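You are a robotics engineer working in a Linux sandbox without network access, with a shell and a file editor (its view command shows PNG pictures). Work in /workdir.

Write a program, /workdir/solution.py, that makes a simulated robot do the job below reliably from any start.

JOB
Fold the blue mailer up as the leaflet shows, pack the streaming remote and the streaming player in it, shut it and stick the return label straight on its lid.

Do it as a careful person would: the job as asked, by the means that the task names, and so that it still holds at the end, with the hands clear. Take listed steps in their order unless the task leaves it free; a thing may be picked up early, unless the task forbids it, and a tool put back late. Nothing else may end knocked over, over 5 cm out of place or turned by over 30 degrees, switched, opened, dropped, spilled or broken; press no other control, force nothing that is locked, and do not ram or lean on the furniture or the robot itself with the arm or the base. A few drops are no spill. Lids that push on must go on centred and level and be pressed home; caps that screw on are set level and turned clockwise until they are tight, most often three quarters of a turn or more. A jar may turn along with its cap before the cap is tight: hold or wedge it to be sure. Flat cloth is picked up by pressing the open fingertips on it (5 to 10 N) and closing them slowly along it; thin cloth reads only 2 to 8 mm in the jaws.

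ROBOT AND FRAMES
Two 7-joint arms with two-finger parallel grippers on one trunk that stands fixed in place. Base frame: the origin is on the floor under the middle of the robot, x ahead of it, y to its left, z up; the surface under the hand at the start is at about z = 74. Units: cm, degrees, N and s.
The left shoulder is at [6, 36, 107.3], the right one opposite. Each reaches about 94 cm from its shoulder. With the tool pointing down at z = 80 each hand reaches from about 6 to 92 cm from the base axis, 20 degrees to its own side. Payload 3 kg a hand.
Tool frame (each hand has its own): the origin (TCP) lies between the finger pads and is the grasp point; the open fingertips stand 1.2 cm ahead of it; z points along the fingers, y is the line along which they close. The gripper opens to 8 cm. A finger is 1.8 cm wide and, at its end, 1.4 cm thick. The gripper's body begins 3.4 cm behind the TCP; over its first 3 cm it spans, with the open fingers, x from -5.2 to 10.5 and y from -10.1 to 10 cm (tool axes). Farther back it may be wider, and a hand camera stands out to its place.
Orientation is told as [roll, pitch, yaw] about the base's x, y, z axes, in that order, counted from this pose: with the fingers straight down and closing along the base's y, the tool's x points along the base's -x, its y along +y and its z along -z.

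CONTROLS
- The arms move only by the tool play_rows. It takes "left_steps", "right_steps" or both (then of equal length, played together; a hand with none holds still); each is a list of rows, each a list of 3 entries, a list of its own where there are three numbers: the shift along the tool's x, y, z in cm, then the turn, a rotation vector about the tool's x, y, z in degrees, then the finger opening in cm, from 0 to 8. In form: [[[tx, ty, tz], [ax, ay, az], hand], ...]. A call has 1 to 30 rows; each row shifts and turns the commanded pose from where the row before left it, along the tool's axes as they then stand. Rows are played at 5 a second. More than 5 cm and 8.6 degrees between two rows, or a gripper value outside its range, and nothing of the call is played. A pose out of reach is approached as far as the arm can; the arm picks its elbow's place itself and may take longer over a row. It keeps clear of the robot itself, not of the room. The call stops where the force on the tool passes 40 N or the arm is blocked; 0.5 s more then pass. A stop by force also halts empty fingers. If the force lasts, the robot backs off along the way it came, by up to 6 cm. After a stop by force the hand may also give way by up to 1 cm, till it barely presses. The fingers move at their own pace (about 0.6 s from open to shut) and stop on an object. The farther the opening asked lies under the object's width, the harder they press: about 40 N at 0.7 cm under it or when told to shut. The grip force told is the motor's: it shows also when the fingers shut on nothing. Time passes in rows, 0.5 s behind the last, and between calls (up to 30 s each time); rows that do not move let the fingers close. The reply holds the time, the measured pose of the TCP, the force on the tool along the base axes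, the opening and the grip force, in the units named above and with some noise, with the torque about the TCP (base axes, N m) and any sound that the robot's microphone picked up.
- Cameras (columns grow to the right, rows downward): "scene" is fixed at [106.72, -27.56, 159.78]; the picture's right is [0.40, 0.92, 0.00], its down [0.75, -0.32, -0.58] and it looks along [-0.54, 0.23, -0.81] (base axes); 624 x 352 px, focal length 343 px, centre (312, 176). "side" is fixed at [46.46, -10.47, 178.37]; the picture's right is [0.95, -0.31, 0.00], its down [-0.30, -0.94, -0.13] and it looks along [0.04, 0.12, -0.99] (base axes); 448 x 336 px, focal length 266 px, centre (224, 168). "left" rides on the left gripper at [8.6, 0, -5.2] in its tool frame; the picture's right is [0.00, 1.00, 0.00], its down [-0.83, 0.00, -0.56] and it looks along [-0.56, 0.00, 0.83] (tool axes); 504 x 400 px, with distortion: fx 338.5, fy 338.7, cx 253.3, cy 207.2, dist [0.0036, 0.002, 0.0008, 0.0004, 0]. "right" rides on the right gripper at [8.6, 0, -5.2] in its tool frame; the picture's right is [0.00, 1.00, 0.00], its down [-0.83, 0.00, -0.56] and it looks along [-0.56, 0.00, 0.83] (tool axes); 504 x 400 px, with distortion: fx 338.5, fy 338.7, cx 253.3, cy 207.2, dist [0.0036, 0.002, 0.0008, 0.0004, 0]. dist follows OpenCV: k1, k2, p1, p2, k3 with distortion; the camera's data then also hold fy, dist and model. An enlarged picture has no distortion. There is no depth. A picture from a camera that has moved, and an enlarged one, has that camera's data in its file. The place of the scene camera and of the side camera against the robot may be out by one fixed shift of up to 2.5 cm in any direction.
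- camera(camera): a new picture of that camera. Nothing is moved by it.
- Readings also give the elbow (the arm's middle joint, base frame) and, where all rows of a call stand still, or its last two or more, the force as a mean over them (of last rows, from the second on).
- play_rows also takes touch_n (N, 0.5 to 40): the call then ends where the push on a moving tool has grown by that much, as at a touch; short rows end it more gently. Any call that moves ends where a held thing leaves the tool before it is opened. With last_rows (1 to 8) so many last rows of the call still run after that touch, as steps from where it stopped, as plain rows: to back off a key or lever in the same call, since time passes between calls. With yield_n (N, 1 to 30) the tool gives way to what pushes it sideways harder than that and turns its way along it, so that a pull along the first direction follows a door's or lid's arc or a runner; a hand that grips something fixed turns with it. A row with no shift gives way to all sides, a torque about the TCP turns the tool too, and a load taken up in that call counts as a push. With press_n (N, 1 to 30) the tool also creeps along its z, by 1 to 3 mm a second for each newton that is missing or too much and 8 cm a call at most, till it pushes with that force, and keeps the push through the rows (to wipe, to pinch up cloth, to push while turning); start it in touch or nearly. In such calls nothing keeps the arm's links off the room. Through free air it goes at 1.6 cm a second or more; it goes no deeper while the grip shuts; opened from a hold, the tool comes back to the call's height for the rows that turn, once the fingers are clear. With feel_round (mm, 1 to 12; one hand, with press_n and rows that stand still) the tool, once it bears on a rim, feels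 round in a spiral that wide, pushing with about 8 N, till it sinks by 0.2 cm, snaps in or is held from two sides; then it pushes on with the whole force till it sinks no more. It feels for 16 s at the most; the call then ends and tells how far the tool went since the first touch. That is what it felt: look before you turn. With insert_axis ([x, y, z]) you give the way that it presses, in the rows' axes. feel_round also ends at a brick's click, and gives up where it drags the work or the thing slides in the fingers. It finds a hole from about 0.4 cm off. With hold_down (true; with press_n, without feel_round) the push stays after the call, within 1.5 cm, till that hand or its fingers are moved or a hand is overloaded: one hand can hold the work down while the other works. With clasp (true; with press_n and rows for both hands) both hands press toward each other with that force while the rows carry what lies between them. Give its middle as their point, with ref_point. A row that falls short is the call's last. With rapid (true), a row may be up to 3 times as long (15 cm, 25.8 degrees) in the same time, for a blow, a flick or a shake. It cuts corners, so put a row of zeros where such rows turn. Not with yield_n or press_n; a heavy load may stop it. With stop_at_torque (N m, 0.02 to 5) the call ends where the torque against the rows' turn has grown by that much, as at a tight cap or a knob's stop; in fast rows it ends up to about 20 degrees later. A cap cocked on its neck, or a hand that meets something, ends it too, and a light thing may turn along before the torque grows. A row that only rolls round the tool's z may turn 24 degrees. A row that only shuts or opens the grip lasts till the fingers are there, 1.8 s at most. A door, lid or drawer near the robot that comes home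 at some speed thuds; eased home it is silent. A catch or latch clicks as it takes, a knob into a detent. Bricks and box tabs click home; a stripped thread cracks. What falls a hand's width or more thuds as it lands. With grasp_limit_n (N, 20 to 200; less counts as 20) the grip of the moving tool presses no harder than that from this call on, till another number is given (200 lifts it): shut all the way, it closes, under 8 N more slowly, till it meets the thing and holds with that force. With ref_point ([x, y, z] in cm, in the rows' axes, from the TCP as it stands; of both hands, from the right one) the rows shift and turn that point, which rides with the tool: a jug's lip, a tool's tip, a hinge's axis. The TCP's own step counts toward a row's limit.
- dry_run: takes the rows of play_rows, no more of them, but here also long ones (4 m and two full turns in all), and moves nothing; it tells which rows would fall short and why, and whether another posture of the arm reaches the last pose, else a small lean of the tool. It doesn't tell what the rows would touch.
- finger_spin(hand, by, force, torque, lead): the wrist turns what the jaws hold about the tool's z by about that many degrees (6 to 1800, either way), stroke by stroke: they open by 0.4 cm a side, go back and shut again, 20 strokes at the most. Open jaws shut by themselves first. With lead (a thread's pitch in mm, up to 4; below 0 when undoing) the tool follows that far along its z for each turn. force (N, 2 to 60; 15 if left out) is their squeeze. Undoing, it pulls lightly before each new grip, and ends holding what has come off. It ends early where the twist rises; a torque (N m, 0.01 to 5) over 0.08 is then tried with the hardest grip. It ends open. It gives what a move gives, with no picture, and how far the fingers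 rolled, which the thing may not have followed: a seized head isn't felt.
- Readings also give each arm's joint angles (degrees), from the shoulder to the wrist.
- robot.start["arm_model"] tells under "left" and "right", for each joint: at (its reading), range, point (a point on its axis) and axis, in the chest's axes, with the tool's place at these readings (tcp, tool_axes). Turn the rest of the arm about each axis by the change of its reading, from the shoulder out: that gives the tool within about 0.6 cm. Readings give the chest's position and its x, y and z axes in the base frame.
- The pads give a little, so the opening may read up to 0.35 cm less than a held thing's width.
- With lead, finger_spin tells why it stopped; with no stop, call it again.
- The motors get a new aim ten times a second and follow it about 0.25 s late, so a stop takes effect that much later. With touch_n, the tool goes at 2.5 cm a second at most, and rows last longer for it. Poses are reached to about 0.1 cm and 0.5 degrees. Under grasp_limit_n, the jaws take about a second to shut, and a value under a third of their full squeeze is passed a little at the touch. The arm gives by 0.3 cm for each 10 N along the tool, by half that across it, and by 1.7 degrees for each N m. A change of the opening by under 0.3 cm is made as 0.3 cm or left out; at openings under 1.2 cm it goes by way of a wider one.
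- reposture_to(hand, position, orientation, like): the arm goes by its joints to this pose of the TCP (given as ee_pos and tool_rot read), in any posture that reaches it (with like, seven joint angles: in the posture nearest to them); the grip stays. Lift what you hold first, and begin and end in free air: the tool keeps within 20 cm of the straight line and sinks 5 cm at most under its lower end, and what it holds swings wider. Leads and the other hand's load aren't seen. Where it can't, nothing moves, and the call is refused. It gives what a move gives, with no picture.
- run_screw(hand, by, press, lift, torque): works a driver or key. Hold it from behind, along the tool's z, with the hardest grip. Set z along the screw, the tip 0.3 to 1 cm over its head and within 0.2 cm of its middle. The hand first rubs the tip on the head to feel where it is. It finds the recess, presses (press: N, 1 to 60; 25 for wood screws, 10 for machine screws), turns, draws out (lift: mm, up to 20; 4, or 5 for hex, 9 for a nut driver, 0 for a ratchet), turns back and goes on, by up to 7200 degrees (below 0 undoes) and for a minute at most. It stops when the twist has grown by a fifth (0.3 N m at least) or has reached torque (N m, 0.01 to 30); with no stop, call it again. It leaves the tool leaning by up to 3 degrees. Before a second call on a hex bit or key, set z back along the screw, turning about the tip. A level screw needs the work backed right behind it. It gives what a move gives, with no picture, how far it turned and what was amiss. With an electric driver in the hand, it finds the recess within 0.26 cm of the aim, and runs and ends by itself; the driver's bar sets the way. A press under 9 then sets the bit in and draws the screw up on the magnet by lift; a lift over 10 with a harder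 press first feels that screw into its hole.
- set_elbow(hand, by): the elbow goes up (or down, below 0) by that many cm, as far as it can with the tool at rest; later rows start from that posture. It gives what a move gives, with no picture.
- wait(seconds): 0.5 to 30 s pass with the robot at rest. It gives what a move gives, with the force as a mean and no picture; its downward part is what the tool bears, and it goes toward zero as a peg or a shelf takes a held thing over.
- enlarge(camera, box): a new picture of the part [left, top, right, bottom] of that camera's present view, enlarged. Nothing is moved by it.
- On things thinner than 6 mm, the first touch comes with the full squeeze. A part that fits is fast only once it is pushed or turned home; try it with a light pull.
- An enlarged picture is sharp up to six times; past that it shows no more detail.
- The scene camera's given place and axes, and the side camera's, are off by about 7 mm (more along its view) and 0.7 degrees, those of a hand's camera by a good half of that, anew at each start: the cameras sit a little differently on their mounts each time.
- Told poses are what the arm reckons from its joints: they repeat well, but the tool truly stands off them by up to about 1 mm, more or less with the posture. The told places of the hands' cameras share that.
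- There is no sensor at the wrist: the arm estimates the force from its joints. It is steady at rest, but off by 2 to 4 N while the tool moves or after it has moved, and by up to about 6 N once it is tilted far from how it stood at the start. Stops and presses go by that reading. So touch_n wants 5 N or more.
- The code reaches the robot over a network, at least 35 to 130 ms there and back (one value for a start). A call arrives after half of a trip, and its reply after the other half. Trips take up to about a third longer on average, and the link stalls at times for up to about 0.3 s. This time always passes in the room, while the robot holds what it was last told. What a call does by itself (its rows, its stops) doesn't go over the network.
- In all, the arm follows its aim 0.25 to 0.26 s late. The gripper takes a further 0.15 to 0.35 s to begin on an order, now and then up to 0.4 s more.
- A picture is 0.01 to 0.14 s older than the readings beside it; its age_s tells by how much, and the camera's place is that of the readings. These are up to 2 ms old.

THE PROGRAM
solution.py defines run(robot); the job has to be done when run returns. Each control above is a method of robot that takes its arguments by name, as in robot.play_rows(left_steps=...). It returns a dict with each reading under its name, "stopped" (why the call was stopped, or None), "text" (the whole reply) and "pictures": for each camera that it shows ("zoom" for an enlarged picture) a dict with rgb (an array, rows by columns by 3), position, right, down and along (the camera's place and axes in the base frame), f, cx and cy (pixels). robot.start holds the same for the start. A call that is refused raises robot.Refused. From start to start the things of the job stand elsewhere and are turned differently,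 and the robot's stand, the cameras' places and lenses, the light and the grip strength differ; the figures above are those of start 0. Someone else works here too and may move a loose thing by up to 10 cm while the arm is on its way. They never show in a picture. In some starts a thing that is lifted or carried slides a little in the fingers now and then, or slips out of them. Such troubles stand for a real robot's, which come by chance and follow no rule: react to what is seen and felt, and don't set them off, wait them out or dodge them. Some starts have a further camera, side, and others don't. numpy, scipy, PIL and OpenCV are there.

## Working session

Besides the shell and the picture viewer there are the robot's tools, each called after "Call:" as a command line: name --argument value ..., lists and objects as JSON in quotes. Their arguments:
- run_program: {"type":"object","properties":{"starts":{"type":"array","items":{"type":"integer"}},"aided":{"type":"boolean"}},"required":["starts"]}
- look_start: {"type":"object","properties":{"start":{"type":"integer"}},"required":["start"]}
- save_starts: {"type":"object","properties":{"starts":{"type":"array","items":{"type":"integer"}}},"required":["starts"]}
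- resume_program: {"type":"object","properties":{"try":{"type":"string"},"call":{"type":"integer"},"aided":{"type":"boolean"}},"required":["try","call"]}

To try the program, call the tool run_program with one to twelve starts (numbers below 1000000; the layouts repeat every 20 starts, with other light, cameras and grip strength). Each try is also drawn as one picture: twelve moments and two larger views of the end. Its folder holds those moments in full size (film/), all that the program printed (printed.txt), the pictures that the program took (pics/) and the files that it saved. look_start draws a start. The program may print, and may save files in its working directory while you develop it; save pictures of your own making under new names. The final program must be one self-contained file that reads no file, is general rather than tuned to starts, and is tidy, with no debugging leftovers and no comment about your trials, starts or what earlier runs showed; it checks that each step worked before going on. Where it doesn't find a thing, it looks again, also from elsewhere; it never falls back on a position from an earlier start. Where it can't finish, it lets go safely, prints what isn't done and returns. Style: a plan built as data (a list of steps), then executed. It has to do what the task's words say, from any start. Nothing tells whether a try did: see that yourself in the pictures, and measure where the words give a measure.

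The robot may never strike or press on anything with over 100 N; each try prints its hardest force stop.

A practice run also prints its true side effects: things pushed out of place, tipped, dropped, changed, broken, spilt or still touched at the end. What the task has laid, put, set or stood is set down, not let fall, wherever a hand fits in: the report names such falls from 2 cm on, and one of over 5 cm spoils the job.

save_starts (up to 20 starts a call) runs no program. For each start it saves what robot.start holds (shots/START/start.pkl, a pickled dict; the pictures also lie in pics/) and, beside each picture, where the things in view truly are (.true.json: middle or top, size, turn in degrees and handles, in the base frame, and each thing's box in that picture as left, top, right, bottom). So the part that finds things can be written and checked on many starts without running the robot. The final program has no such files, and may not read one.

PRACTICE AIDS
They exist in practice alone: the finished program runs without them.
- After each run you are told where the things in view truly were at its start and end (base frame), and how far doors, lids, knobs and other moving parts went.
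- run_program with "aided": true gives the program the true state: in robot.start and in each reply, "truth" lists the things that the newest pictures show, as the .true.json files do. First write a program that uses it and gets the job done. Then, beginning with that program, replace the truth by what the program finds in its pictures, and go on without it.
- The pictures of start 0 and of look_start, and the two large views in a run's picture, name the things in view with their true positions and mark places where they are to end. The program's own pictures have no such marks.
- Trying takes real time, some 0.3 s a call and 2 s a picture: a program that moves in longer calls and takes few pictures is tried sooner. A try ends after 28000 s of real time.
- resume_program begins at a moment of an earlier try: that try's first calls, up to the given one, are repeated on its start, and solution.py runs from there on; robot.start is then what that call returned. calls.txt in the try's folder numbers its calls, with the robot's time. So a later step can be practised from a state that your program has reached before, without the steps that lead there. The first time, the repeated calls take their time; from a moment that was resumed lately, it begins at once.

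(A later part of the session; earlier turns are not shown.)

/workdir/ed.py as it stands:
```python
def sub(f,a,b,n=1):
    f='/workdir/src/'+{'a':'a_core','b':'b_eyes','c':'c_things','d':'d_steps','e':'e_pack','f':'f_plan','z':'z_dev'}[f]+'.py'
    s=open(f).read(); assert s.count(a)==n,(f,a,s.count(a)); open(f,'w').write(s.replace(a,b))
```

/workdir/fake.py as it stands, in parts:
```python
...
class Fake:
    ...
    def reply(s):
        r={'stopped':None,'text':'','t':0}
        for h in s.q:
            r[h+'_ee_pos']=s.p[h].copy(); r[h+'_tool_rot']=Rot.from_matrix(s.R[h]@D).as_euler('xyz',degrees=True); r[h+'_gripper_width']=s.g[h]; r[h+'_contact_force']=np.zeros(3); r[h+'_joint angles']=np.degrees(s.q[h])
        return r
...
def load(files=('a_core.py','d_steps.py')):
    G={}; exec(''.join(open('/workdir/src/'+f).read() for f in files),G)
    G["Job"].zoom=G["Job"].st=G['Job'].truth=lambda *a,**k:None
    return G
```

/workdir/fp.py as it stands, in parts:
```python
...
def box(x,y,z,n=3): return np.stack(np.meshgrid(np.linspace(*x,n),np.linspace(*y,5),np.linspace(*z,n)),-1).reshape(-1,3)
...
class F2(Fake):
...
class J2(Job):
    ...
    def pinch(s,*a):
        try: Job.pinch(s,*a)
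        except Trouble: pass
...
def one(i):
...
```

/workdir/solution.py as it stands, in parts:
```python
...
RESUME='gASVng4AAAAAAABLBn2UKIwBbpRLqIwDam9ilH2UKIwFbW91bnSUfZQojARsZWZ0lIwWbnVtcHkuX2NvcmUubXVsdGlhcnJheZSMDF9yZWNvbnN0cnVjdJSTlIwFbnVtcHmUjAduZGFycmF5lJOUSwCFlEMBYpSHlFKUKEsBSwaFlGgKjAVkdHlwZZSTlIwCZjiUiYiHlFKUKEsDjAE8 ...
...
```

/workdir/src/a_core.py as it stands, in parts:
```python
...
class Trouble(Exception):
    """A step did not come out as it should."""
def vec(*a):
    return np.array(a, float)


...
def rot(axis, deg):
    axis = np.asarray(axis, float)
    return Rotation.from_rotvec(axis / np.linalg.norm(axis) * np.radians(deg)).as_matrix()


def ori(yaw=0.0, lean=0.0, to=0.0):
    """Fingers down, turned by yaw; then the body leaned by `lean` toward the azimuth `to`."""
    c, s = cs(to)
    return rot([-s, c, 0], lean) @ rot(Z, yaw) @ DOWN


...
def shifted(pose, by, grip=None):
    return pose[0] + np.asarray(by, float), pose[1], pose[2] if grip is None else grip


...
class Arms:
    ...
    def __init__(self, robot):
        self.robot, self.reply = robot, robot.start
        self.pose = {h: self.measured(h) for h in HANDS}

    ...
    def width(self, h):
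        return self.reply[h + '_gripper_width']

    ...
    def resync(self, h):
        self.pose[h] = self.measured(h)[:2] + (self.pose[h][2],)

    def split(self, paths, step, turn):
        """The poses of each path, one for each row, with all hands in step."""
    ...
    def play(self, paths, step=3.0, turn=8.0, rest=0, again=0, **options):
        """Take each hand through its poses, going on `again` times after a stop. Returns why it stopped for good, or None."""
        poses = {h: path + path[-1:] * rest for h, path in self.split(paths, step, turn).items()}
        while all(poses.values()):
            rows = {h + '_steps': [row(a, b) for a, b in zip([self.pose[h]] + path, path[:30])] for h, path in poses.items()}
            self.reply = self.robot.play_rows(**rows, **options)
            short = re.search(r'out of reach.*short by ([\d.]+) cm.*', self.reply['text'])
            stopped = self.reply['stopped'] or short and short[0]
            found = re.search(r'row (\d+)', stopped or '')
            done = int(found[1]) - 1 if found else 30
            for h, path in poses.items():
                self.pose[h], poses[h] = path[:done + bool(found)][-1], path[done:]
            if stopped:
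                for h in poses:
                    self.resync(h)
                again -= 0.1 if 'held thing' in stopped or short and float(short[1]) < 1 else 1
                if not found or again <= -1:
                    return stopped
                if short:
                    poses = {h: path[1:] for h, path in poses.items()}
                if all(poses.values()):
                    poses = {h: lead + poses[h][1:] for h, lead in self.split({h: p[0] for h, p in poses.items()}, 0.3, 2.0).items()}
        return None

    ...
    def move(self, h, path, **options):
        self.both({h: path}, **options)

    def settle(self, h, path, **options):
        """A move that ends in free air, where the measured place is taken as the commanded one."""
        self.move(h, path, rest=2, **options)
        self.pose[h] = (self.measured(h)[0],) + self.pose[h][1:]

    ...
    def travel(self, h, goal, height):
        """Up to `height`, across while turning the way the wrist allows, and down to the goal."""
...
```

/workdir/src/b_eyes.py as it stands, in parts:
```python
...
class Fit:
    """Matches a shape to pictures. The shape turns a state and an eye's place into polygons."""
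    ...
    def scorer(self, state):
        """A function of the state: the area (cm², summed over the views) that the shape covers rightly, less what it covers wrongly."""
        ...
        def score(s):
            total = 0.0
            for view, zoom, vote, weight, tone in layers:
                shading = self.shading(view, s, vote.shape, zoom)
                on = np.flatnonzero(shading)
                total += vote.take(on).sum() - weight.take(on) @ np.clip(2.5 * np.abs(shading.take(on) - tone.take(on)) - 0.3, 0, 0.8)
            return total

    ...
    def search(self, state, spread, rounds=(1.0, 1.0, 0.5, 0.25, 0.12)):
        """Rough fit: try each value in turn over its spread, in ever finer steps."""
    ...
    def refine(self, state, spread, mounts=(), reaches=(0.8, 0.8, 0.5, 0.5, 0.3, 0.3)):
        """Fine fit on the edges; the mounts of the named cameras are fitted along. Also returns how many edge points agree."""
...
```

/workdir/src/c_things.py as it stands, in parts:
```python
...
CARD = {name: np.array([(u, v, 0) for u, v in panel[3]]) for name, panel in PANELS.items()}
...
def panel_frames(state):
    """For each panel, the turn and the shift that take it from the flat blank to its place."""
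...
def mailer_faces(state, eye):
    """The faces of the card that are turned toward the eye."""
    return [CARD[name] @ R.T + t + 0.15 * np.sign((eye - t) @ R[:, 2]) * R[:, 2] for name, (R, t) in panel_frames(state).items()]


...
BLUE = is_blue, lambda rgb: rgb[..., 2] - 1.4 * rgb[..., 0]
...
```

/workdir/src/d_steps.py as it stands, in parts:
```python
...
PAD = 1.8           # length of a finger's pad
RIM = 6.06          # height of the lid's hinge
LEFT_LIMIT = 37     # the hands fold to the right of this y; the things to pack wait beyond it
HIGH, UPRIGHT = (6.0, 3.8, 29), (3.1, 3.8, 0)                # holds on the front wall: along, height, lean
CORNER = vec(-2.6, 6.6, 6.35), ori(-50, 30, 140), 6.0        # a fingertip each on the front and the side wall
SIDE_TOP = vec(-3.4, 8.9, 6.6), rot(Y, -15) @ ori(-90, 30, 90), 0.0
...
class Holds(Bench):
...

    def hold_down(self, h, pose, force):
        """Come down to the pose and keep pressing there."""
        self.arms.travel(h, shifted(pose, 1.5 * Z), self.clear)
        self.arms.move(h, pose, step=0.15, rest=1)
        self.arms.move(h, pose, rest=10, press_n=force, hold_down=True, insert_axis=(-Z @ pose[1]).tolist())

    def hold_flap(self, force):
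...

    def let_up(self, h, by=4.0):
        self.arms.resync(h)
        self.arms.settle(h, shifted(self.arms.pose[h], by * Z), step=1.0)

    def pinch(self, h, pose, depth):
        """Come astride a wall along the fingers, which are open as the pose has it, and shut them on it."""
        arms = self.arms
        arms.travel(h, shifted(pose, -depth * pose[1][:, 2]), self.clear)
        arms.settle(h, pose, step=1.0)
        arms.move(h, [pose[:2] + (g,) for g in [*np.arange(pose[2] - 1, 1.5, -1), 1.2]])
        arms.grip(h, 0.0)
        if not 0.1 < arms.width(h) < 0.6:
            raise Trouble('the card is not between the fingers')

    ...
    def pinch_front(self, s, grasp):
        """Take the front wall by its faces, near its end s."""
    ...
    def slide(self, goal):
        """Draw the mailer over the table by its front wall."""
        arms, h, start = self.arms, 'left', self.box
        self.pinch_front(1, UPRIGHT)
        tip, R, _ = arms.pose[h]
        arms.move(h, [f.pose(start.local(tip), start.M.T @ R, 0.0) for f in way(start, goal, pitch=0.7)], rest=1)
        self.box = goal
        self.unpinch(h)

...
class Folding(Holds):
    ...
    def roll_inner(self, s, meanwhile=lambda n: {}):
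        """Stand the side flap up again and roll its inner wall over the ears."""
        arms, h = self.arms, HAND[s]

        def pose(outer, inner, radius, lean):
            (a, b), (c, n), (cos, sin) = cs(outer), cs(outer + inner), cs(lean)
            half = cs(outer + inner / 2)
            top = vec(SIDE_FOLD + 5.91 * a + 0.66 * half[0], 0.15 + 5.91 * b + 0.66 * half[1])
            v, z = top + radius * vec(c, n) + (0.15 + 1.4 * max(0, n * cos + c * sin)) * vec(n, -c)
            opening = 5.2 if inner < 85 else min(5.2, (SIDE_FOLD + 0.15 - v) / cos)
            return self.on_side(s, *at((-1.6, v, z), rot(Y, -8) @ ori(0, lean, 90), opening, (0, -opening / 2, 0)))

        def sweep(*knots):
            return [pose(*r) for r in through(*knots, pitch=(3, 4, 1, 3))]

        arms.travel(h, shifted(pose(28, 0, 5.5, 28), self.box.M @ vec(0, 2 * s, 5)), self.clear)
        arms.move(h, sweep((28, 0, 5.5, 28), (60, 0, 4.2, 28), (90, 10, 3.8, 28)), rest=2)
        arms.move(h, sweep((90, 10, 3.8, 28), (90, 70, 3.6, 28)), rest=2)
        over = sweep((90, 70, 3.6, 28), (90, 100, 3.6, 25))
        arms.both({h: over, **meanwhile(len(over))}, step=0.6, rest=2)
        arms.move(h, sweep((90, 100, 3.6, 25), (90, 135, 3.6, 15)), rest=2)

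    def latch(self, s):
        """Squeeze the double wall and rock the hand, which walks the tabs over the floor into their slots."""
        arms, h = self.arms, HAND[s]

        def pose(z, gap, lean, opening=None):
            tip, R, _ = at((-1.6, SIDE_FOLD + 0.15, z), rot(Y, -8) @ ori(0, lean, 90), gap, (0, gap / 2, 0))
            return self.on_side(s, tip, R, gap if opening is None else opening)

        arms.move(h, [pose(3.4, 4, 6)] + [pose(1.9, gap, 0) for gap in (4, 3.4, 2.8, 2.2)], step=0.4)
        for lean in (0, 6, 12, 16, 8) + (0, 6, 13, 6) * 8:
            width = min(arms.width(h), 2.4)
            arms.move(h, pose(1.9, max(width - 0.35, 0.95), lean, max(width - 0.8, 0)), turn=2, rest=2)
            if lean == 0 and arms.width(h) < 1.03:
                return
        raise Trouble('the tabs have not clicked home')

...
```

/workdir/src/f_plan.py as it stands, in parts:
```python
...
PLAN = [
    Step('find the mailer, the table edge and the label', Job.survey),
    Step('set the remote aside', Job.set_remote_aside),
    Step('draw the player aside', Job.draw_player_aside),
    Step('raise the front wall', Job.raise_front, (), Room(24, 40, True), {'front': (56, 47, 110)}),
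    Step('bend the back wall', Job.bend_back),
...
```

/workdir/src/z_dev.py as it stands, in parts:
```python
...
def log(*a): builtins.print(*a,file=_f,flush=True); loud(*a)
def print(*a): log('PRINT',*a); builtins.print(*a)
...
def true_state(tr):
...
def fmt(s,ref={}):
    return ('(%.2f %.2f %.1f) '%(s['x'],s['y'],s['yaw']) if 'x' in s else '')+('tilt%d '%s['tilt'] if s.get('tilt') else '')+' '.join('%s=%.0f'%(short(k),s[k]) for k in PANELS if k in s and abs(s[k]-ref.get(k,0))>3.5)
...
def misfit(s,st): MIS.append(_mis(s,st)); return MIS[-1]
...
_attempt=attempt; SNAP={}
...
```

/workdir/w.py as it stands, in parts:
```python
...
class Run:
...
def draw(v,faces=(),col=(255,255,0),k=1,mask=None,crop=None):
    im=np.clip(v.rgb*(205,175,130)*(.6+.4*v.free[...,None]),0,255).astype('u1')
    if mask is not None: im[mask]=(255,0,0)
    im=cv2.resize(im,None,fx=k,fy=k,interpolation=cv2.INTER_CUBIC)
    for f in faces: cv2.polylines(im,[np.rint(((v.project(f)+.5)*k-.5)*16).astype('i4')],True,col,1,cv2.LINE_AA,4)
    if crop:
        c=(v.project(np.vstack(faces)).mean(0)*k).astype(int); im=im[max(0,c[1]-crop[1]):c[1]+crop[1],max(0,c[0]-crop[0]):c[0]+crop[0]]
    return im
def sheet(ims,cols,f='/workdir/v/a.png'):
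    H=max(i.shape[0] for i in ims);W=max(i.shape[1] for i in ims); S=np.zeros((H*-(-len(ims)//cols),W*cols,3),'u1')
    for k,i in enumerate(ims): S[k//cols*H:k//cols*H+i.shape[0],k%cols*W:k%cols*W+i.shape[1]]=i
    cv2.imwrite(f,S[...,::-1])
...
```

```bash
cd /workdir && cat > /tmp/p.py <<'E'
from ed import sub
sub('a',"""        self.robot, self.reply = robot, robot.start
""","""        self.robot, self.reply, self.clicks = robot, robot.start, 0
""")
sub('a',"""            short = re.search(""","""            self.clicks += self.reply['text'].partition('heard:')[2].split('\\n')[0].count('click')
            short = re.search(""")
sub('d',"""CORNER = vec(-2.6, 6.6, 6.35), ori(-50, 30, 140), 6.0 ""","""CORNER = vec(-2.9, 6.3, 6.35), ori(-44, 30, 134), 6.0 """)
sub('d','''    def hold_down(self, h, pose, force):
        """Come down to the pose and keep pressing there."""
        self.arms.travel(h, shifted(pose, 1.5 * Z), self.clear)
        self.arms.move(h, pose, step=0.15, rest=1)
''','''    def hold_down(self, h, pose, force):
        """Come down to the pose, first along the fingers, and keep pressing there."""
        self.arms.travel(h, shifted(pose, 1.5 * Z - 4 * pose[1][:, 2]), self.clear)
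        self.arms.settle(h, shifted(pose, 1.5 * Z))
        self.arms.move(h, pose, step=0.15, rest=1)
''')
sub('d','''    def let_up(self, h, by=4.0):
        self.arms.resync(h)
        self.arms.settle(h, shifted(self.arms.pose[h], by * Z), step=1.0)
''','''    def let_up(self, h, by=4.0):
        self.arms.resync(h)
        pose = shifted(self.arms.pose[h], 1.5 * Z)
        self.arms.settle(h, [pose, shifted(pose, -by * pose[1][:, 2])], step=1.0)
''')
sub('d','''    def pinch(self, h, pose, depth):''','''    def pinch(self, h, pose, depth, thickness=0.3):''')
sub('d','''        if not 0.1 < arms.width(h) < 0.6:''','''        if not -0.2 < arms.width(h) - thickness < 0.3:''')
sub('d','''        """Draw the mailer over the table by its front wall."""
        arms, h, start = self.arms, 'left', self.box
        self.pinch_front(1, UPRIGHT)
''','''        """Draw the mailer over the table by its front wall or, once that is locked, by its left wall."""
        arms, h, start = self.arms, 'left', self.box
        if self.shape['outer', 1] > 80:
            self.pinch(h, start.pose(vec(-2.6, 8.95, 4.2), rot(Y, -25) @ ori(), 5.0), 4.5, DOUBLE)
        else:
            self.pinch_front(1, UPRIGHT)
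''')
sub('d','''RIM = 6.06          # height of the lid's hinge
''','''RIM = 6.06          # height of the lid's hinge
DOUBLE = 0.95       # thickness of a locked side wall
''')
sub('d','''            arms.move(h, pose(1.9, max(width - 0.35, 0.95), lean, max(width - 0.8, 0)), turn=2, rest=2)
            if lean == 0 and arms.width(h) < 1.03:
                return
''','''            arms.move(h, pose(1.9, max(width - 0.35, DOUBLE), lean, max(width - 0.8, 0)), turn=2, rest=2)
            if lean == 0 and arms.width(h) < DOUBLE + 0.08:
                if arms.clicks < 2:
                    arms.play({h: pose(1.4, DOUBLE, -4, 0)}, step=0.1, rest=2, touch_n=20)
                    arms.move(h, pose(1.9, DOUBLE, 0, 0), step=0.2, rest=1)
                if arms.clicks >= 2:
                    return
''')
sub('d','''        arms.travel(h, shifted(pose(28, 0, 5.5, 28), self.box.M''','''        arms.clicks = 0
        arms.travel(h, shifted(pose(28, 0, 5.5, 28), self.box.M''')
E
python3 /tmp/p.py
cat > hc.py <<'E'
"offline: hand against the mailer's panels in free moves"
import fp,sys
from fp import *
def boxes(g): return {'palm':((-1.9,-10,-6),(1.9,10,-4.6)),'body':((-3.1,-10.4,-11.5),(3.1,10.4,-6)),'box':((-5.2,-2.5,-10),(0,2.5,-5.4)),'cam':((8,-2.2,-10),(11,2.2,-6.3)),'brk':((0,-1.5,-12),(9,1.5,-8)),'wrist':((-4.5,-4.5,-24),(4.5,4.5,-11.5)),
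  'f+':((-1,g/2,-4.6),(1,g/2+1.6,0)),'f-':((-1,-g/2-1.6,-4.6),(1,-g/2,0))}
PT={}
for n,c in CARD.items():
    g=np.stack(np.meshgrid(np.arange(c[:,0].min(),c[:,0].max()+.01,np.ptp(c[:,0])/14),np.arange(c[:,1].min(),c[:,1].max()+.01,np.ptp(c[:,1])/20)),-1).reshape(-1,2)
    g=np.array([p for p in g if cv2.pointPolygonTest(c[:,:2].astype('f4'),tuple(p),True)>-.02]); PT[n]=np.vstack([np.c_[g,0*g[:,0]],c])
def dist(st,tip,R,g,fingers):
    best=(99,'','')
    for n,(M,t) in panel_frames(st).items():
        P=(PT[n]@M.T+t-tip)@R
        for b,(lo,hi) in boxes(g).items():
            if b[0]=='f' and not fingers: continue
            q=np.maximum(np.array(lo)-P,P-hi); d=(np.linalg.norm(np.maximum(q,0),axis=1)+np.minimum(q.max(1),0)).min()-.15
            best=min(best,(d,b,str(n)))
    return best
OUT={}
class F3(Fake):
    def play_rows(s,**kw):
        H=[h for h in s.q if h+'_steps' in kw]; fr=sys._getframe(1); names=[]
        while fr: names.append((fr.f_code.co_name,fr.f_lineno)); fr=fr.f_back
        free=[n for n,_ in names if n in('travel','rise','let_up')]; who=[x for x in names if x[0] not in('play','both','move','settle','grip','travel','rise','swing')][0]
        for k in range(len(kw[H[0]+'_steps'])):
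            old={h:(s.p[h].copy(),s.R[h].copy()) for h in H}
            r=Fake.play_rows(s,**{h+'_steps':kw[h+'_steps'][k:k+1] for h in H})
            for h in H:
                for f in (.33,.66,1):
                    tip=old[h][0]+(s.p[h]-old[h][0])*f+1.2*s.R[h][:,2]
                    if s.J.state and tip[2]<102 and s.step>=FIRST and np.linalg.norm(tip[:2]-s.J.box.o[:2])<35:
                        key=(s.tag,'%s:%d'%who,h[0],free[0] if free else '')
                        d=[dist(st,tip,s.R[h],s.g[h],bool(free)) for st in (s.J.state,{**s.J.state,**s.usual})]
                        OUT[key]=[min(a,b) for a,b in zip(OUT.get(key,d),d)]
        return r
    reposture_to=F2.reposture_to
FIRST=int(sys.argv[1]); i=int(sys.argv[2]) if len(sys.argv)>2 else 3
_a=fp.attempt
def att(J,step): J.robot.step=PLAN.index(step); J.robot.usual={k:v[0] for k,v in step.expect.items()}; _a(J,step)
fp.attempt=att; fp.F2=F3; sys.argv=['','','']; print(fp.one(i))
for k,d in OUT.items():
    if min(d)[0]<(1 if k[3] else .2): print(*k,'| before %.1f %s %s | after %.1f %s %s'%(*d[0],*d[1]))
E
time python3 hc.py 9 3
```

```text
layout 3 edge 40.5 y 4.0 4.0 4.0 4.0 4.0 17.5 17.5 4.0 17.5 4.0 4.0 11.5 11.5 11.5 11.5 11.5 11.5 11.5 11.5 11.5
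!!bring up         gap 31.3 w6/bulge     err 0.1 margin   3 l7 own  13 low  5.2 hand2
!!13 fold_wing1    gap  5.9 hand2/hand2  err 0.5 margin  16 r6 own  20 low  5.8 cam

09 raise_side-1 raise_side:964 r  | before 3.9 palm ('inner', -1) | after -0.3 palm ('inner', -1)
bring up pinch:729 l travel | before 0.6 body lid | after 0.6 body lid
bring up park:185 l rise | before 0.6 body lid | after 0.6 body lid
10 raise_side1 pinch:730 r  | before -1.4 cam ('inner', -1) | after -1.4 cam ('inner', -1)
10 raise_side1 pinch:731 r  | before -1.4 cam ('inner', -1) | after -1.4 cam ('inner', -1)
10 raise_side1 pinch:732 r  | before -1.4 cam ('inner', -1) | after -1.4 cam ('inner', -1)
10 raise_side1 pinch_front:748 r  | before -1.4 cam ('inner', -1) | after -1.4 cam ('inner', -1)
10 raise_side1 lean_front:752 r  | before -1.4 cam ('inner', -1) | after -1.4 cam ('inner', -1)
10 raise_side1 raise_side:960 r  | before -0.6 cam ('inner', -1) | after -0.6 cam ('inner', -1)
10 raise_side1 raise_side:964 l  | before 3.9 palm ('inner', 1) | after -0.3 palm ('inner', 1)
10 raise_side1 raise_side:965 r  | before -0.6 cam ('inner', -1) | after -0.6 cam ('inner', -1)
10 raise_side1 unpinch:738 r  | before -1.4 cam ('inner', -1) | after -1.4 cam ('inner', -1)
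10 raise_side1 unpinch:739 r  | before -1.4 cam ('inner', -1) | after -1.4 cam ('inner', -1)
11 lock_right roll_inner:990 r  | before -0.6 palm ('inner', -1) | after 2.2 box ('wing', -1)
11 lock_right roll_inner:992 r  | before -0.9 body ('inner', -1) | after 2.2 box ('wing', -1)
11 lock_right roll_inner:993 r  | before -0.9 body ('inner', -1) | after 1.2 palm ('outer', -1)
11 lock_right latch:1003 r  | before -0.4 palm ('inner', -1) | after -0.0 palm ('top', -1)
11 lock_right latch:1006 r  | before -2.0 body ('inner', -1) | after -0.0 palm ('top', -1)
11 lock_right latch:1009 r  | before -0.5 palm ('inner', -1) | after -0.6 palm ('top', -1)
11 lock_right latch:1010 r  | before -0.6 palm ('inner', -1) | after -0.5 palm ('top', -1)
11 lock_right unpinch:738 r  | before -0.8 palm ('inner', -1) | after 0.0 palm ('outer', -1)
11 lock_right unpinch:739 r  | before -0.8 palm ('inner', -1) | after 0.4 palm ('outer', -1)
12 lock_left hold_down:711 r  | before 0.1 palm ('wing', -1) | after 0.1 palm ('wing', -1)
12 lock_left hold_down:712 r  | before 0.0 palm ('wing', -1) | after 0.0 palm ('wing', -1)
12 lock_left hold_down:713 r  | before 0.1 palm ('wing', -1) | after 0.1 palm ('wing', -1)
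12 lock_left roll_inner:990 l  | before -0.6 palm ('inner', 1) | after 2.2 box ('wing', 1)
12 lock_left roll_inner:992 l  | before -0.9 body ('inner', 1) | after 2.2 box ('wing', 1)
12 lock_left roll_inner:993 l  | before -0.9 body ('inner', 1) | after 1.2 palm ('outer', 1)
12 lock_left latch:1003 l  | before -0.4 palm ('inner', 1) | after -0.0 palm ('inner', 1)
12 lock_left latch:1006 l  | before -2.0 body ('inner', 1) | after -0.0 palm ('inner', 1)
12 lock_left latch:1009 l  | before -0.5 palm ('inner', 1) | after -0.6 palm ('inner', 1)
12 lock_left latch:1010 l  | before -0.6 palm ('inner', 1) | after -0.5 palm ('inner', 1)
12 lock_left let_up:724 r let_up | before -0.0 f+ ('outer', -1) | after -0.0 f+ ('outer', -1)
12 lock_left unpinch:738 l  | before -0.8 palm ('inner', 1) | after 0.0 palm ('outer', 1)
12 lock_left unpinch:739 l  | before -0.8 palm ('inner', 1) | after 0.4 palm ('outer', 1)
13 fold_wing1 fold_wing:1048 l  | before -1.9 body ('wing', 1) | after -0.8 palm ('wing', 1)
13 fold_wing1 fold_wing:1049 l  | before -1.9 body ('wing', 1) | after -0.8 palm ('wing', 1)
13 fold_wing1 park:185 l rise | before 0.9 f+ ('wing', 1) | after 5.4 f- ('wing', 1)
13 fold_wing1 let_up:724 r let_up | before -0.1 f- ('top', -1) | after -0.1 f- ('top', -1)
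14 fold_wing-1 fold_wing:1048 r  | before -1.9 body ('wing', -1) | after -0.8 palm ('wing', -1)
14 fold_wing-1 fold_wing:1049 r  | before -1.9 body ('wing', -1) | after -0.8 palm ('wing', -1)
14 fold_wing-1 park:185 r rise | before 0.9 f- ('wing', -1) | after 5.4 f+ ('wing', -1)
14 fold_wing-1 let_up:724 l let_up | before -0.1 f+ ('top', 1) | after -0.1 f+ ('top', 1)
15 crease_tuck pinch:730 r  | before 0.1 palm tuck | after 4.1 palm tuck
15 crease_tuck pinch:731 r  | before 0.1 palm tuck | after 4.1 palm tuck
15 crease_tuck pinch:732 r  | before 0.1 palm tuck | after 4.1 palm tuck
15 crease_tuck crease_tuck:1058 r  | before -2.9 body lid | after -2.9 body tuck
15 crease_tuck unpinch:738 r  | before -1.7 body tuck | after -0.8 palm tuck
15 crease_tuck unpinch:739 r  | before -1.7 body tuck | after -0.8 palm tuck
15 crease_tuck park:185 r rise | before 0.7 palm tuck | after 1.1 f+ tuck
15 crease_tuck let_up:724 l let_up | before 0.2 f- ('outer', 1) | after 0.2 f- ('outer', 1)
16 pack carry:28 l  | before -0.9 body lid | after -0.9 body lid
16 pack pack:1190 l  | before -1.6 body lid | after -1.6 body lid
16 pack release:1151 l  | before -1.6 body lid | after -1.6 body lid
16 pack pack:1192 l  | before -1.5 body lid | after -1.5 body lid
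17 pack carry:28 l  | before -0.8 palm ('wing', 1) | after -0.8 palm ('wing', 1)
17 pack pack:1190 l  | before -0.9 body lid | after -0.9 body lid
17 pack release:1151 l  | before -0.9 body lid | after -0.9 body lid
17 pack pack:1192 l  | before -0.8 palm lid | after -0.8 palm lid
18 bring_lid_over bring_lid_over:1083 l  | before -0.9 body tuck | after -0.8 palm tuck
18 bring_lid_over bring_lid_over:1084 l  | before 1.0 palm tuck | after -0.7 palm tuck
18 bring_lid_over let_up:724 r let_up | before 0.2 f+ ('top', -1) | after 0.2 f+ ('top', -1)
19 tuck_in tuck_in:1105 l  | before -0.8 palm tuck | after 6.7 palm back
19 tuck_in tuck_in:1106 l  | before -2.3 box tuck | after 7.0 palm back
19 tuck_in tuck_in:1110 l  | before -2.9 body tuck | after 3.5 palm lid
19 tuck_in tuck_in:1111 l  | before -2.9 body tuck | after 3.6 palm lid
19 tuck_in let_up:724 l let_up | before -2.9 body tuck | after 1.3 f+ lid
19 tuck_in park:185 l rise | before -0.8 f+ tuck | after 9.4 f+ lid
20 press_lid let_up:724 l let_up | before -0.4 f+ lid | after -0.1 f+ lid
22 press_label press_label:1233 l travel | before 1.0 f+ lid | after 1.0 f+ lid
real	1m19.608s
user	1m18.852s
sys	0m0.138s
```

```bash
cd /workdir && cat > /tmp/t.py <<'E'
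from w import *
R=Run('084_start12'); C=pickle.load(open(R.d+'/calls.pkl','rb'))
before,shape,changed,T,k,e=C['look',427]
vs=R.before(427,2); fit=Fit(mailer_faces,vs,*BLUE); sc=fit.scorer(before)
T={k:v for k,v in T.items() if k!='tilt'}; T={**e,**T}
print(sc(e),sc(T),fit.misfit(e),fit.misfit(T))
print([(a,round(sc({**e,('wing',-1):a}))) for a in range(0,181,10)])
sheet([draw(v,mailer_faces(s,v.place),k=2,crop=(300,260)) for s in (e,T) for v in vs],2)
E
python3 /tmp/t.py 2>&1 || PYTHONPATH=. python3 /tmp/t.py
```

```text
354.69266 356.47424 8.693825720374164 4.4554134693637115
[(0, 335), (10, 348), (20, 358), (30, 363), (40, 363), (50, 358), (60, 356), (70, 351), (80, 351), (90, 350), (100, 349), (110, 350), (120, 352), (130, 354), (140, 355), (150, 355), (160, 354), (170, 350), (180, 350)]
```

```bash
cd /workdir && cat > /tmp/p.py <<'E'
from ed import sub
sub('d','''            found.append(fit.refine(fit.search(guess, spread), spread)[0])
''','''            near = fit.search(guess, spread)
            far = fit.search(near, dict.fromkeys(changed, 120), (1, 0.5, 0.25))
            found.append(fit.refine(far if score(far) > score(near) + 4 else near, spread)[0])
''')
sub('d','''            if misfit < 8:''','''            if misfit < 10:''')
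sub('z','''    if RESUME:
        first,S''','''    RESUME=robot.start['t']>0 and globals()['RESUME']
    if RESUME:
        first,S''')
E
PYTHONPATH=. python3 /tmp/p.py && ./mk from=084_start12:11
```

```text
resume 084_start12 call 324
```

Call:
resume_program --try "084_start12" --call 324 --aided true

```text
start 12: the program ran to its end; ended at 1363 s after 307 calls; force stops 0; side effects: none; picture: runs/085_start12/film.png
truly, at the start (base frame, cm): blue mailer middle [55.3, -5.3, 74.1], turned -87.0 degrees; streaming remote middle [47.3, 25.4, 74.8], turned -68.0 degrees; blue mailer inside top [55.7, -5.3, 74.3], turned -87.0 degrees; streaming player middle [65.1, 24.0, 74.8], turned -109.0 degrees; return label middle [59.4, -44.0, 81.5], turned -78.0 degrees; blue mailer right inner wall middle [56.2, -24.1, 74.1], turned to 0.0 degrees (shut 90.0, open 0.0); blue mailer right wall top middle [56.1, -20.9, 74.1], turned to 0.0 degrees (shut 90.0, open 0.0); blue mailer right outer wall middle [55.9, -17.6, 74.1], turned to -0.0 degrees (shut 90.0, open 0.0); blue mailer right front ear middle [47.7, -17.1, 74.1], turned to -0.0 degrees (shut 90.0, open 0.0); blue mailer right back ear middle [64.1, -16.3, 74.1], turned to 0.0 degrees (shut 90.0, open 0.0); label feeder middle [63.4, -43.1, 77.7], turned -78.0 degrees; blue mailer front wall middle [47.0, -5.8, 74.1], turned to 0.0 degrees (shut 90.0, open 0.0); blue mailer right lid wing middle [72.4, -14.8, 74.1], turned to 0.0 degrees (shut 90.0, open 0.0); blue mailer left inner wall middle [54.3, 13.5, 74.1], turned to 0.0 degrees (shut 90.0, open 0.0); blue mailer back wall middle [63.6, -4.9, 74.1], turned to -0.0 degrees (shut 90.0, open 0.0); blue mailer left wall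 top middle [54.5, 10.2, 74.1], turned to 0.0 degrees (shut 90.0, open 0.0)
truly, at the end (base frame, cm): blue mailer middle [53.1, 4.0, 74.1], turned -87.0 degrees; streaming remote middle [42.5, 48.5, 74.8], turned 0.0 degrees; blue mailer inside top [53.5, 4.1, 74.3], turned -87.0 degrees; streaming player middle [54.1, 44.1, 74.8], turned -109.0 degrees; return label middle [59.4, -44.0, 81.5], turned -78.0 degrees; blue mailer left lid wing middle [60.7, 14.8, 85.0], turned to 0.0 degrees (shut 90.0, open 0.0); label feeder middle [63.4, -43.1, 77.7], turned -78.0 degrees; blue mailer tuck flap middle [62.7, 4.5, 92.6], turned to 1.3 degrees (shut 90.0, open 0.0); bottom letter boxes door middle [69.7, -70.6, 107.0], turned to 0.0 degrees (shut 0.0, open 105.0); blue mailer left inner wall middle [52.1, 22.8, 74.2], turned to 0.5 degrees (shut 90.0, open 0.0); blue mailer left wall top middle [52.3, 19.6, 74.2], turned to 0.4 degrees (shut 90.0, open 0.0); blue mailer left front ear middle [49.0, 13.4, 77.3], turned to 75.4 degrees (shut 90.0, open 0.0); blue mailer left back ear middle [56.6, 13.4, 77.5], turned to 85.8 degrees (shut 90.0, open 0.0); blue mailer right lid wing middle [61.9, -5.9, 85.0], turned to -1.4 degrees (shut 90.0, open 0.0); blue mailer right inner wall middle [54.1, -14.7, 75.3], turned to -0.0 degrees (shut 90.0, open 0.0); blue mailer left outer wall middle [52.4, 16.3, 74.2], turned to 0.3 degrees (shut 90.0, open 0.0)
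truly, parts that move: blue mailer right inner wall turns from 90 (shut) to 0 (open) degrees: 0 at the start, -0.7 to 6.5 on the way, -0 at the end; blue mailer right wall top turns from 90 (shut) to 0 (open) degrees: 0 at the start, -1.1 to 9.7 on the way, 1 at the end; blue mailer right outer wall turns from 90 (shut) to 0 (open) degrees: -0 at the start, -0 to 93 on the way, 6.6 at the end; blue mailer right front ear turns from 90 (shut) to 0 (open) degrees: -0 at the start, -25.9 to 146.7 on the way, 22.2 at the end; blue mailer right back ear turns from 90 (shut) to 0 (open) degrees: 0 at the start, -1.3 to 166 on the way, 86.5 at the end; blue mailer front wall turns from 90 (shut) to 0 (open) degrees: 0 at the start, 0 to 148.9 on the way, 80.5 at the end; blue mailer right lid wing turns from 90 (shut) to 0 (open) degrees: 0 at the start, -3.3 to 0 on the way, -1.4 at the end; blue mailer left inner wall turns from 90 (shut) to 0 (open) degrees: 0 at the start, 0 to 0.6 on the way, 0.5 at the end
roll the right inner wall in and lock it: the tabs have not clicked home
roll the right inner wall in and lock it: the tabs have not clicked home
roll the right inner wall in and lock it: the tabs have not clicked home
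roll the right inner wall in and lock it: the tabs have not clicked home
Not done: roll the right inner wall in and lock it; roll the left inner wall in and lock it; fold the left wing in; fold the right wing in; fold the tuck flap in; pack the remote; pack the player; bring the lid over; tuck the lid in; press the lid home; lay the label on the lid; press the label on
```

```bash
cd /workdir && ./lg 11 230
```

```text
/workdir/runs/085_start12
== 11 roll the right inner wall in and lock it @324 t737 real0
  look@337 m10/10/10/10 (55.05 3.97 -0.1) F=82 B=60 LO=-2 LI=5 RO=2 RI=4 RFE=10 RBE=89 | err (0.05 0.07 -0.1) LI+5 RI+4 
PRINT roll the right inner wall in and lock it: the tabs have not clicked home
  look@411 m2 (54.57 4.03 0.6) F=81 B=70 lid=9 LO=-2 LI=5 RO=2 RT=4 RI=2 RFE=12 RBE=91 | err (0.07 0.03 -0.4) LI+5 
== 11 roll the right inner wall in and lock it @411 t916 real348
PRINT roll the right inner wall in and lock it: the tabs have not clicked home
  look@485 m2 (53.93 4.02 1.2) F=81 B=70 lid=10 LO=-2 LI=5 RO=4 RT=5 RI=-0 RFE=14 RBE=90 | err (0.03 0.02 0.2) LI+5 
== 11 roll the right inner wall in and lock it @485 t1066 real649
PRINT roll the right inner wall in and lock it: the tabs have not clicked home
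  look@559 m1 (53.50 4.06 2.1) F=81 B=70 lid=10 LO=-2 LI=5 LFE=72 RO=4 RT=3 RI=3 RFE=18 RBE=91 | err (0.10 0.06 0.1) LI+5 
== 11 roll the right inner wall in and lock it @559 t1215 real926
PRINT roll the right inner wall in and lock it: the tabs have not clicked home
END @631 real1191
```

```bash
cd /workdir && head -3 runs/084_start12/calls.txt | cut -c1-200; sed -n '165,172p;184,192p;320,328p' runs/084_start12/calls.txt | cut -c1-160; wc -l runs/084_start12/calls.txt;  sed -n '165,172p;184,192p;320,328p' runs/085_start12/calls.txt | cut -c1-160; ./lo 085_start12 11 | head -12
```

```text
1 3.4 s reposture_to
2 4.6 s play_rows
3 8.0 s reposture_to
165 343.0 s reposture_to
166 344.2 s play_rows
167 344.2 s camera
168 344.3 s camera
169 348.8 s play_rows
170 350.8 s play_rows
171 352.4 s play_rows
172 353.9 s play_rows
184 384.8 s play_rows
185 389.4 s play_rows
186 396.0 s play_rows
187 399.9 s play_rows
188 402.1 s play_rows
189 405.9 s play_rows
190 407.6 s play_rows
191 409.6 s play_rows
192 410.9 s reposture_to
320 732.5 s play_rows
321 734.7 s reposture_to
322 736.6 s play_rows
323 736.7 s camera
324 736.8 s camera
325 741.6 s play_rows
326 743.6 s play_rows
327 745.2 s play_rows
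328 746.8 s play_rows
451 runs/084_start12/calls.txt
165 343.0 s reposture_to
166 344.2 s play_rows
167 344.2 s camera
168 344.3 s camera
169 348.8 s play_rows
170 350.8 s play_rows
171 352.4 s play_rows
172 353.9 s play_rows
184 384.8 s play_rows
185 389.4 s play_rows
186 396.0 s play_rows
187 399.6 s play_rows
188 401.8 s play_rows
189 405.6 s play_rows
190 407.4 s play_rows
191 409.2 s play_rows
192 411.2 s reposture_to
320 736.1 s play_rows
321 737.6 s reposture_to
322 738.8 s play_rows
323 738.9 s camera
324 739.0 s camera
325 742.8 s play_rows
326 744.7 s play_rows
327 746.3 s play_rows
328 747.7 s play_rows
== 11 roll the right inner wall in and lock it @324 t737 real0
   [pinch:731 @325] l:[-6.3  3.1  8.3] F[ 1 -1  0] g4.99 | (55.12 1.90 0.2) F=83 LO=0 RO=3 RFE=1
   [pinch:732 @326] l:[-5.8  3.1  3.9] F[ 0 -2  0] g4.99 | (55.12 1.90 0.2) F=83 LO=0 RO=3 RFE=1
   [pinch:733 @327] l:[-5.8  3.1  3.9] F[ 0 -2  0] g1.17 | (55.12 1.90 0.2) F=83 LO=0 RO=3 RFE=1
   [pinch:734 @328] l:[-5.8  3.1  3.9] F[ 0 -1  0] g0.29 | (55.08 2.14 2.7) F=85 LO=0 RO=3 RFE=8
   [pinch_front:750 @329] l:[-5.8  3.1  4. ] F[ 1 -1  0] g0.29 | (55.10 2.14 2.5) F=85 LO=0 RO=3 RFE=8
   [slide:799 @330] l:[-5.7  5.2  4. ] F[ 1 -1 -1] g0.29 | (55.00 3.96 -0.1) F=85 LO=0 RO=3 RFE=8
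   [unpinch:740 @331] l:[-5.7  3.1  4. ] F[ 1 -1 -1] g4.99 | (54.98 3.94 -0.4) F=82 LO=0 RO=4 RFE=8
   [unpinch:741 @332] l:[-6.2  3.1  8.9] F[1 0 0] g4.99 | (54.98 3.94 -0.4) F=82 LO=0 RO=4 RFE=8
   [park:185 @333] l:[-6.2  3.1 27.9] F[ 2 -1  0] g4.99 | (55.00 3.94 -0.2) F=82 LO=0 RFE=8
  look@337 m10/10/10/10 (55.05 3.97 -0.1) F=82 B=60 LO=-2 LI=5 RO=2 RI=4 RFE=10 RBE=89 | err (0.05 0.07 -0.1) LI+5 RI+4 
   [pinch:731 @338] l:[15.   7.1 21. ] F[ 3 -2  1] g7.99 | (55.00 3.93 -0.1) LO=0
```

```bash
cd /workdir && cat > /tmp/p.py <<'E'
from ed import sub
sub('d','''(0, 6, 13, 6) * 8:''','''(0, 6, 13, 6) * 6:''')
sub('z','''    try: EXP(job)''','''    if RESUME and 'truth' in robot.start:
        t=true_state(robot.start['truth'])[0]; log('resumed',fmt(t,job.state))
        if any(abs(t[k]-job.state[k])>(1 if k in('x','y') else 25) for k in t if k in job.state): log('DIVERGED'); return
    try: EXP(job)''')
sub('z','''    _attempt(job,step)
''','''    TRIES[k]=TRIES.get(k,0)+1
    if TRIES[k]>2 and 'truth' in R.start: raise Trouble('dev: skipped')
    _attempt(job,step)
''')
sub('z','''SNAP={}''','''SNAP={}; TRIES={}''')
E
PYTHONPATH=. python3 /tmp/p.py && ./mk; grep -h "PRINT" runs/07[89]*/log.txt runs/08[0-3]*/log.txt | grep -v "Not done" | cut -c1-150 | sort | uniq -c | sort -rn | head -20; ./lo 083_start12 1 200 | head -30
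```

```text
      6 PRINT raise the back wall: the mailer is not to be made out
      4 PRINT bend the back wall: there is no room for a finger under the lid's edge
      3 PRINT fold the right ears in: the crease ('front ear', -1) stands at -1 degrees
      2 PRINT set the remote aside: out of reach, approached as far as the arm can: row 12 (row 12: the arm is stretched; short by 3.3 cm and 6.0 degrees)
      2 PRINT find the mailer, the table edge and the label: the mailer is not to be made out
      2 PRINT bend the back wall: the crease back stands at -0 degrees
      1 PRINT set the remote aside: the remote is not in the fingers
      1 PRINT set the remote aside: out of reach, approached as far as the arm can: row 22 (row 22: the arm is stretched; short by 1.4 cm and 6.0 degrees)
      1 PRINT raise the front wall: stopped in row 4 (left hand): the force on the tool passed its limit at 64 N (the readings are from after the stop); the c
      1 PRINT raise the front wall: stopped in row 4 (left hand): the force on the tool passed its limit at 40 N (the readings are from after the stop); the c
      1 PRINT raise the front wall: stopped in row 3 (left hand): the force on the tool passed its limit at 40 N (the readings are from after the stop); the c
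      1 PRINT raise the back wall: out of reach, approached as far as the arm can: row 15 (row 15: the arm is stretched; short by 0.4 cm and 1.0 degrees)
      1 PRINT raise the back wall: out of reach, approached as far as the arm can: row 15 (row 15: the arm is stretched; short by 0.3 cm and 1.0 degrees)
      1 PRINT fold the right ears in: the crease ('back ear', -1) stands at 37 degrees
      1 PRINT find the mailer, the table edge and the label: the pictures of the mailer do not agree
      1 PRINT draw the player aside: the player is not out of the way
      1 PRINT crease the front wall: stopped in row 2 (right hand): the force on the tool passed its limit at 58 N (the readings are from after the stop); the
      1 PRINT crease the front wall: stopped in row 2 (right hand): the force on the tool passed its limit at 56 N (the readings are from after the stop); the
      1 PRINT crease the front wall: stopped in row 2 (right hand): the force on the tool passed its limit at 47 N (the readings are from after the stop); the
      1 PRINT bend the back wall: the crease back stands at 0 degrees
== 1 set the remote aside @28 t48 real40
  find@30 the remote ([47.25, 25.54, 74.0], 22.1) true [47.3, 25.4, 74.8] 22.0 tilt 0
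   [hover:1090 @31] l:[-6.5 31.2 15. ] F[1 0 2] g8.01 | (55.30 -5.33 2.9) 
  find@32 the remote ([47.36, 25.52, 74.0], 22.3) true [47.3, 25.4, 74.8] 22.0 tilt 0
   [pick:1100 @33] l:[-6.4 31.2  3.1] F[0 0 1] g6.18 | (55.30 -5.33 2.9) 
   [pick:1101 @34] l:[-6.3 31.3  0.6] F[0 0 0] g6.18 | (55.30 -5.33 2.9) 
   [pick:1102 @35] l:[-6.3 31.3  0.5] F[ 1 -1  0] g3.98 | (55.30 -5.33 2.9) 
   [pick:1103 @36] l:[-6.3 31.3  0.5] F[ 1 -1  0] g2.40 | (55.30 -5.33 2.9) 
   [carry:1107 @37] l:[-6.4 31.2  2.5] F[ 1 -1  1] g2.40 | (55.30 -5.33 2.9) 
PRINT set the remote aside: the remote is not in the fingers
   [let_go:1255 @38] l:[-6.3 31.3  7.5] F[0 0 1] g4.88 | (55.30 -5.33 2.9) 
   [park:184 @39] l:[-6.4 31.3 15. ] F[ 1 -1  0] g4.88 | (55.30 -5.33 2.9) 
  look@43 m0 (55.35 -5.35 3.0)  | err (0.05 -0.05 -0.0) 
== 1 set the remote aside @43 t74 real61
  find@45 the remote ([52.75, 32.95, 74.0], 21.9) true [52.8, 32.9, 74.8] 22.0 tilt 0
   [hover:1090 @46] l:[-0.5 38.4 15. ] F[ 0 -1  0] g7.99 | (55.30 -5.30 3.0) 
  find@47 the remote ([52.92, 32.99, 74.0], 22.0) true [52.8, 32.9, 74.8] 22.0 tilt 0
   [pick:1100 @48] l:[-0.4 38.4  3.1] F[1 0 1] g6.18 | (55.30 -5.33 2.9) 
   [pick:1101 @49] l:[-0.4 38.4  0.6] F[1 0 2] g6.18 | (55.30 -5.33 2.9) 
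   [pick:1102 @50] l:[-0.4 38.5  0.7] F[1 0 1] g3.98 | (55.30 -5.33 2.9) 
   [pick:1103 @51] l:[-0.5 38.5  0.7] F[0 0 2] g3.54 | (55.30 -5.33 2.9) 
   [carry:1107 @52] l:[-0.4 38.4  2.5] F[1 1 0] g3.54 | (55.30 -5.33 2.9) 
   [carry:1107 @53] l:[-10.   54.6   2.5] F[-1  0  0] g3.54 | (55.30 -5.33 3.1) 
   [set_remote_aside:1125 @54] l:[-9.9 54.5  0.7] F[ 1 -1  1] g3.54 | (55.30 -5.33 3.1) 
   [release:1113 @55] l:[-9.9 54.5  0.7] F[ 1 -1  1] g4.25 | (55.30 -5.33 3.1) 
   [let_up:695 @56] l:[-10.   54.5   4.6] F[0 0 1] g4.25 | (55.30 -5.33 3.1) 
   [hover:1090 @57] l:[-10.   54.6  13. ] F[2 1 0] g4.25 | (55.30 -5.30 3.0) 
   [hover:1090 @58] l:[-10.   54.6  15. ] F[0 0 1] g8.01 | (55.30 -5.30 3.0) 
  find@59 the remote ([42.53, 48.61, 74.0], -90.0) true [42.5, 48.5, 74.8] -90.0 tilt 0
  look@63 m0 (55.36 -5.36 3.0)  | err (0.06 -0.06 -0.0) 
```

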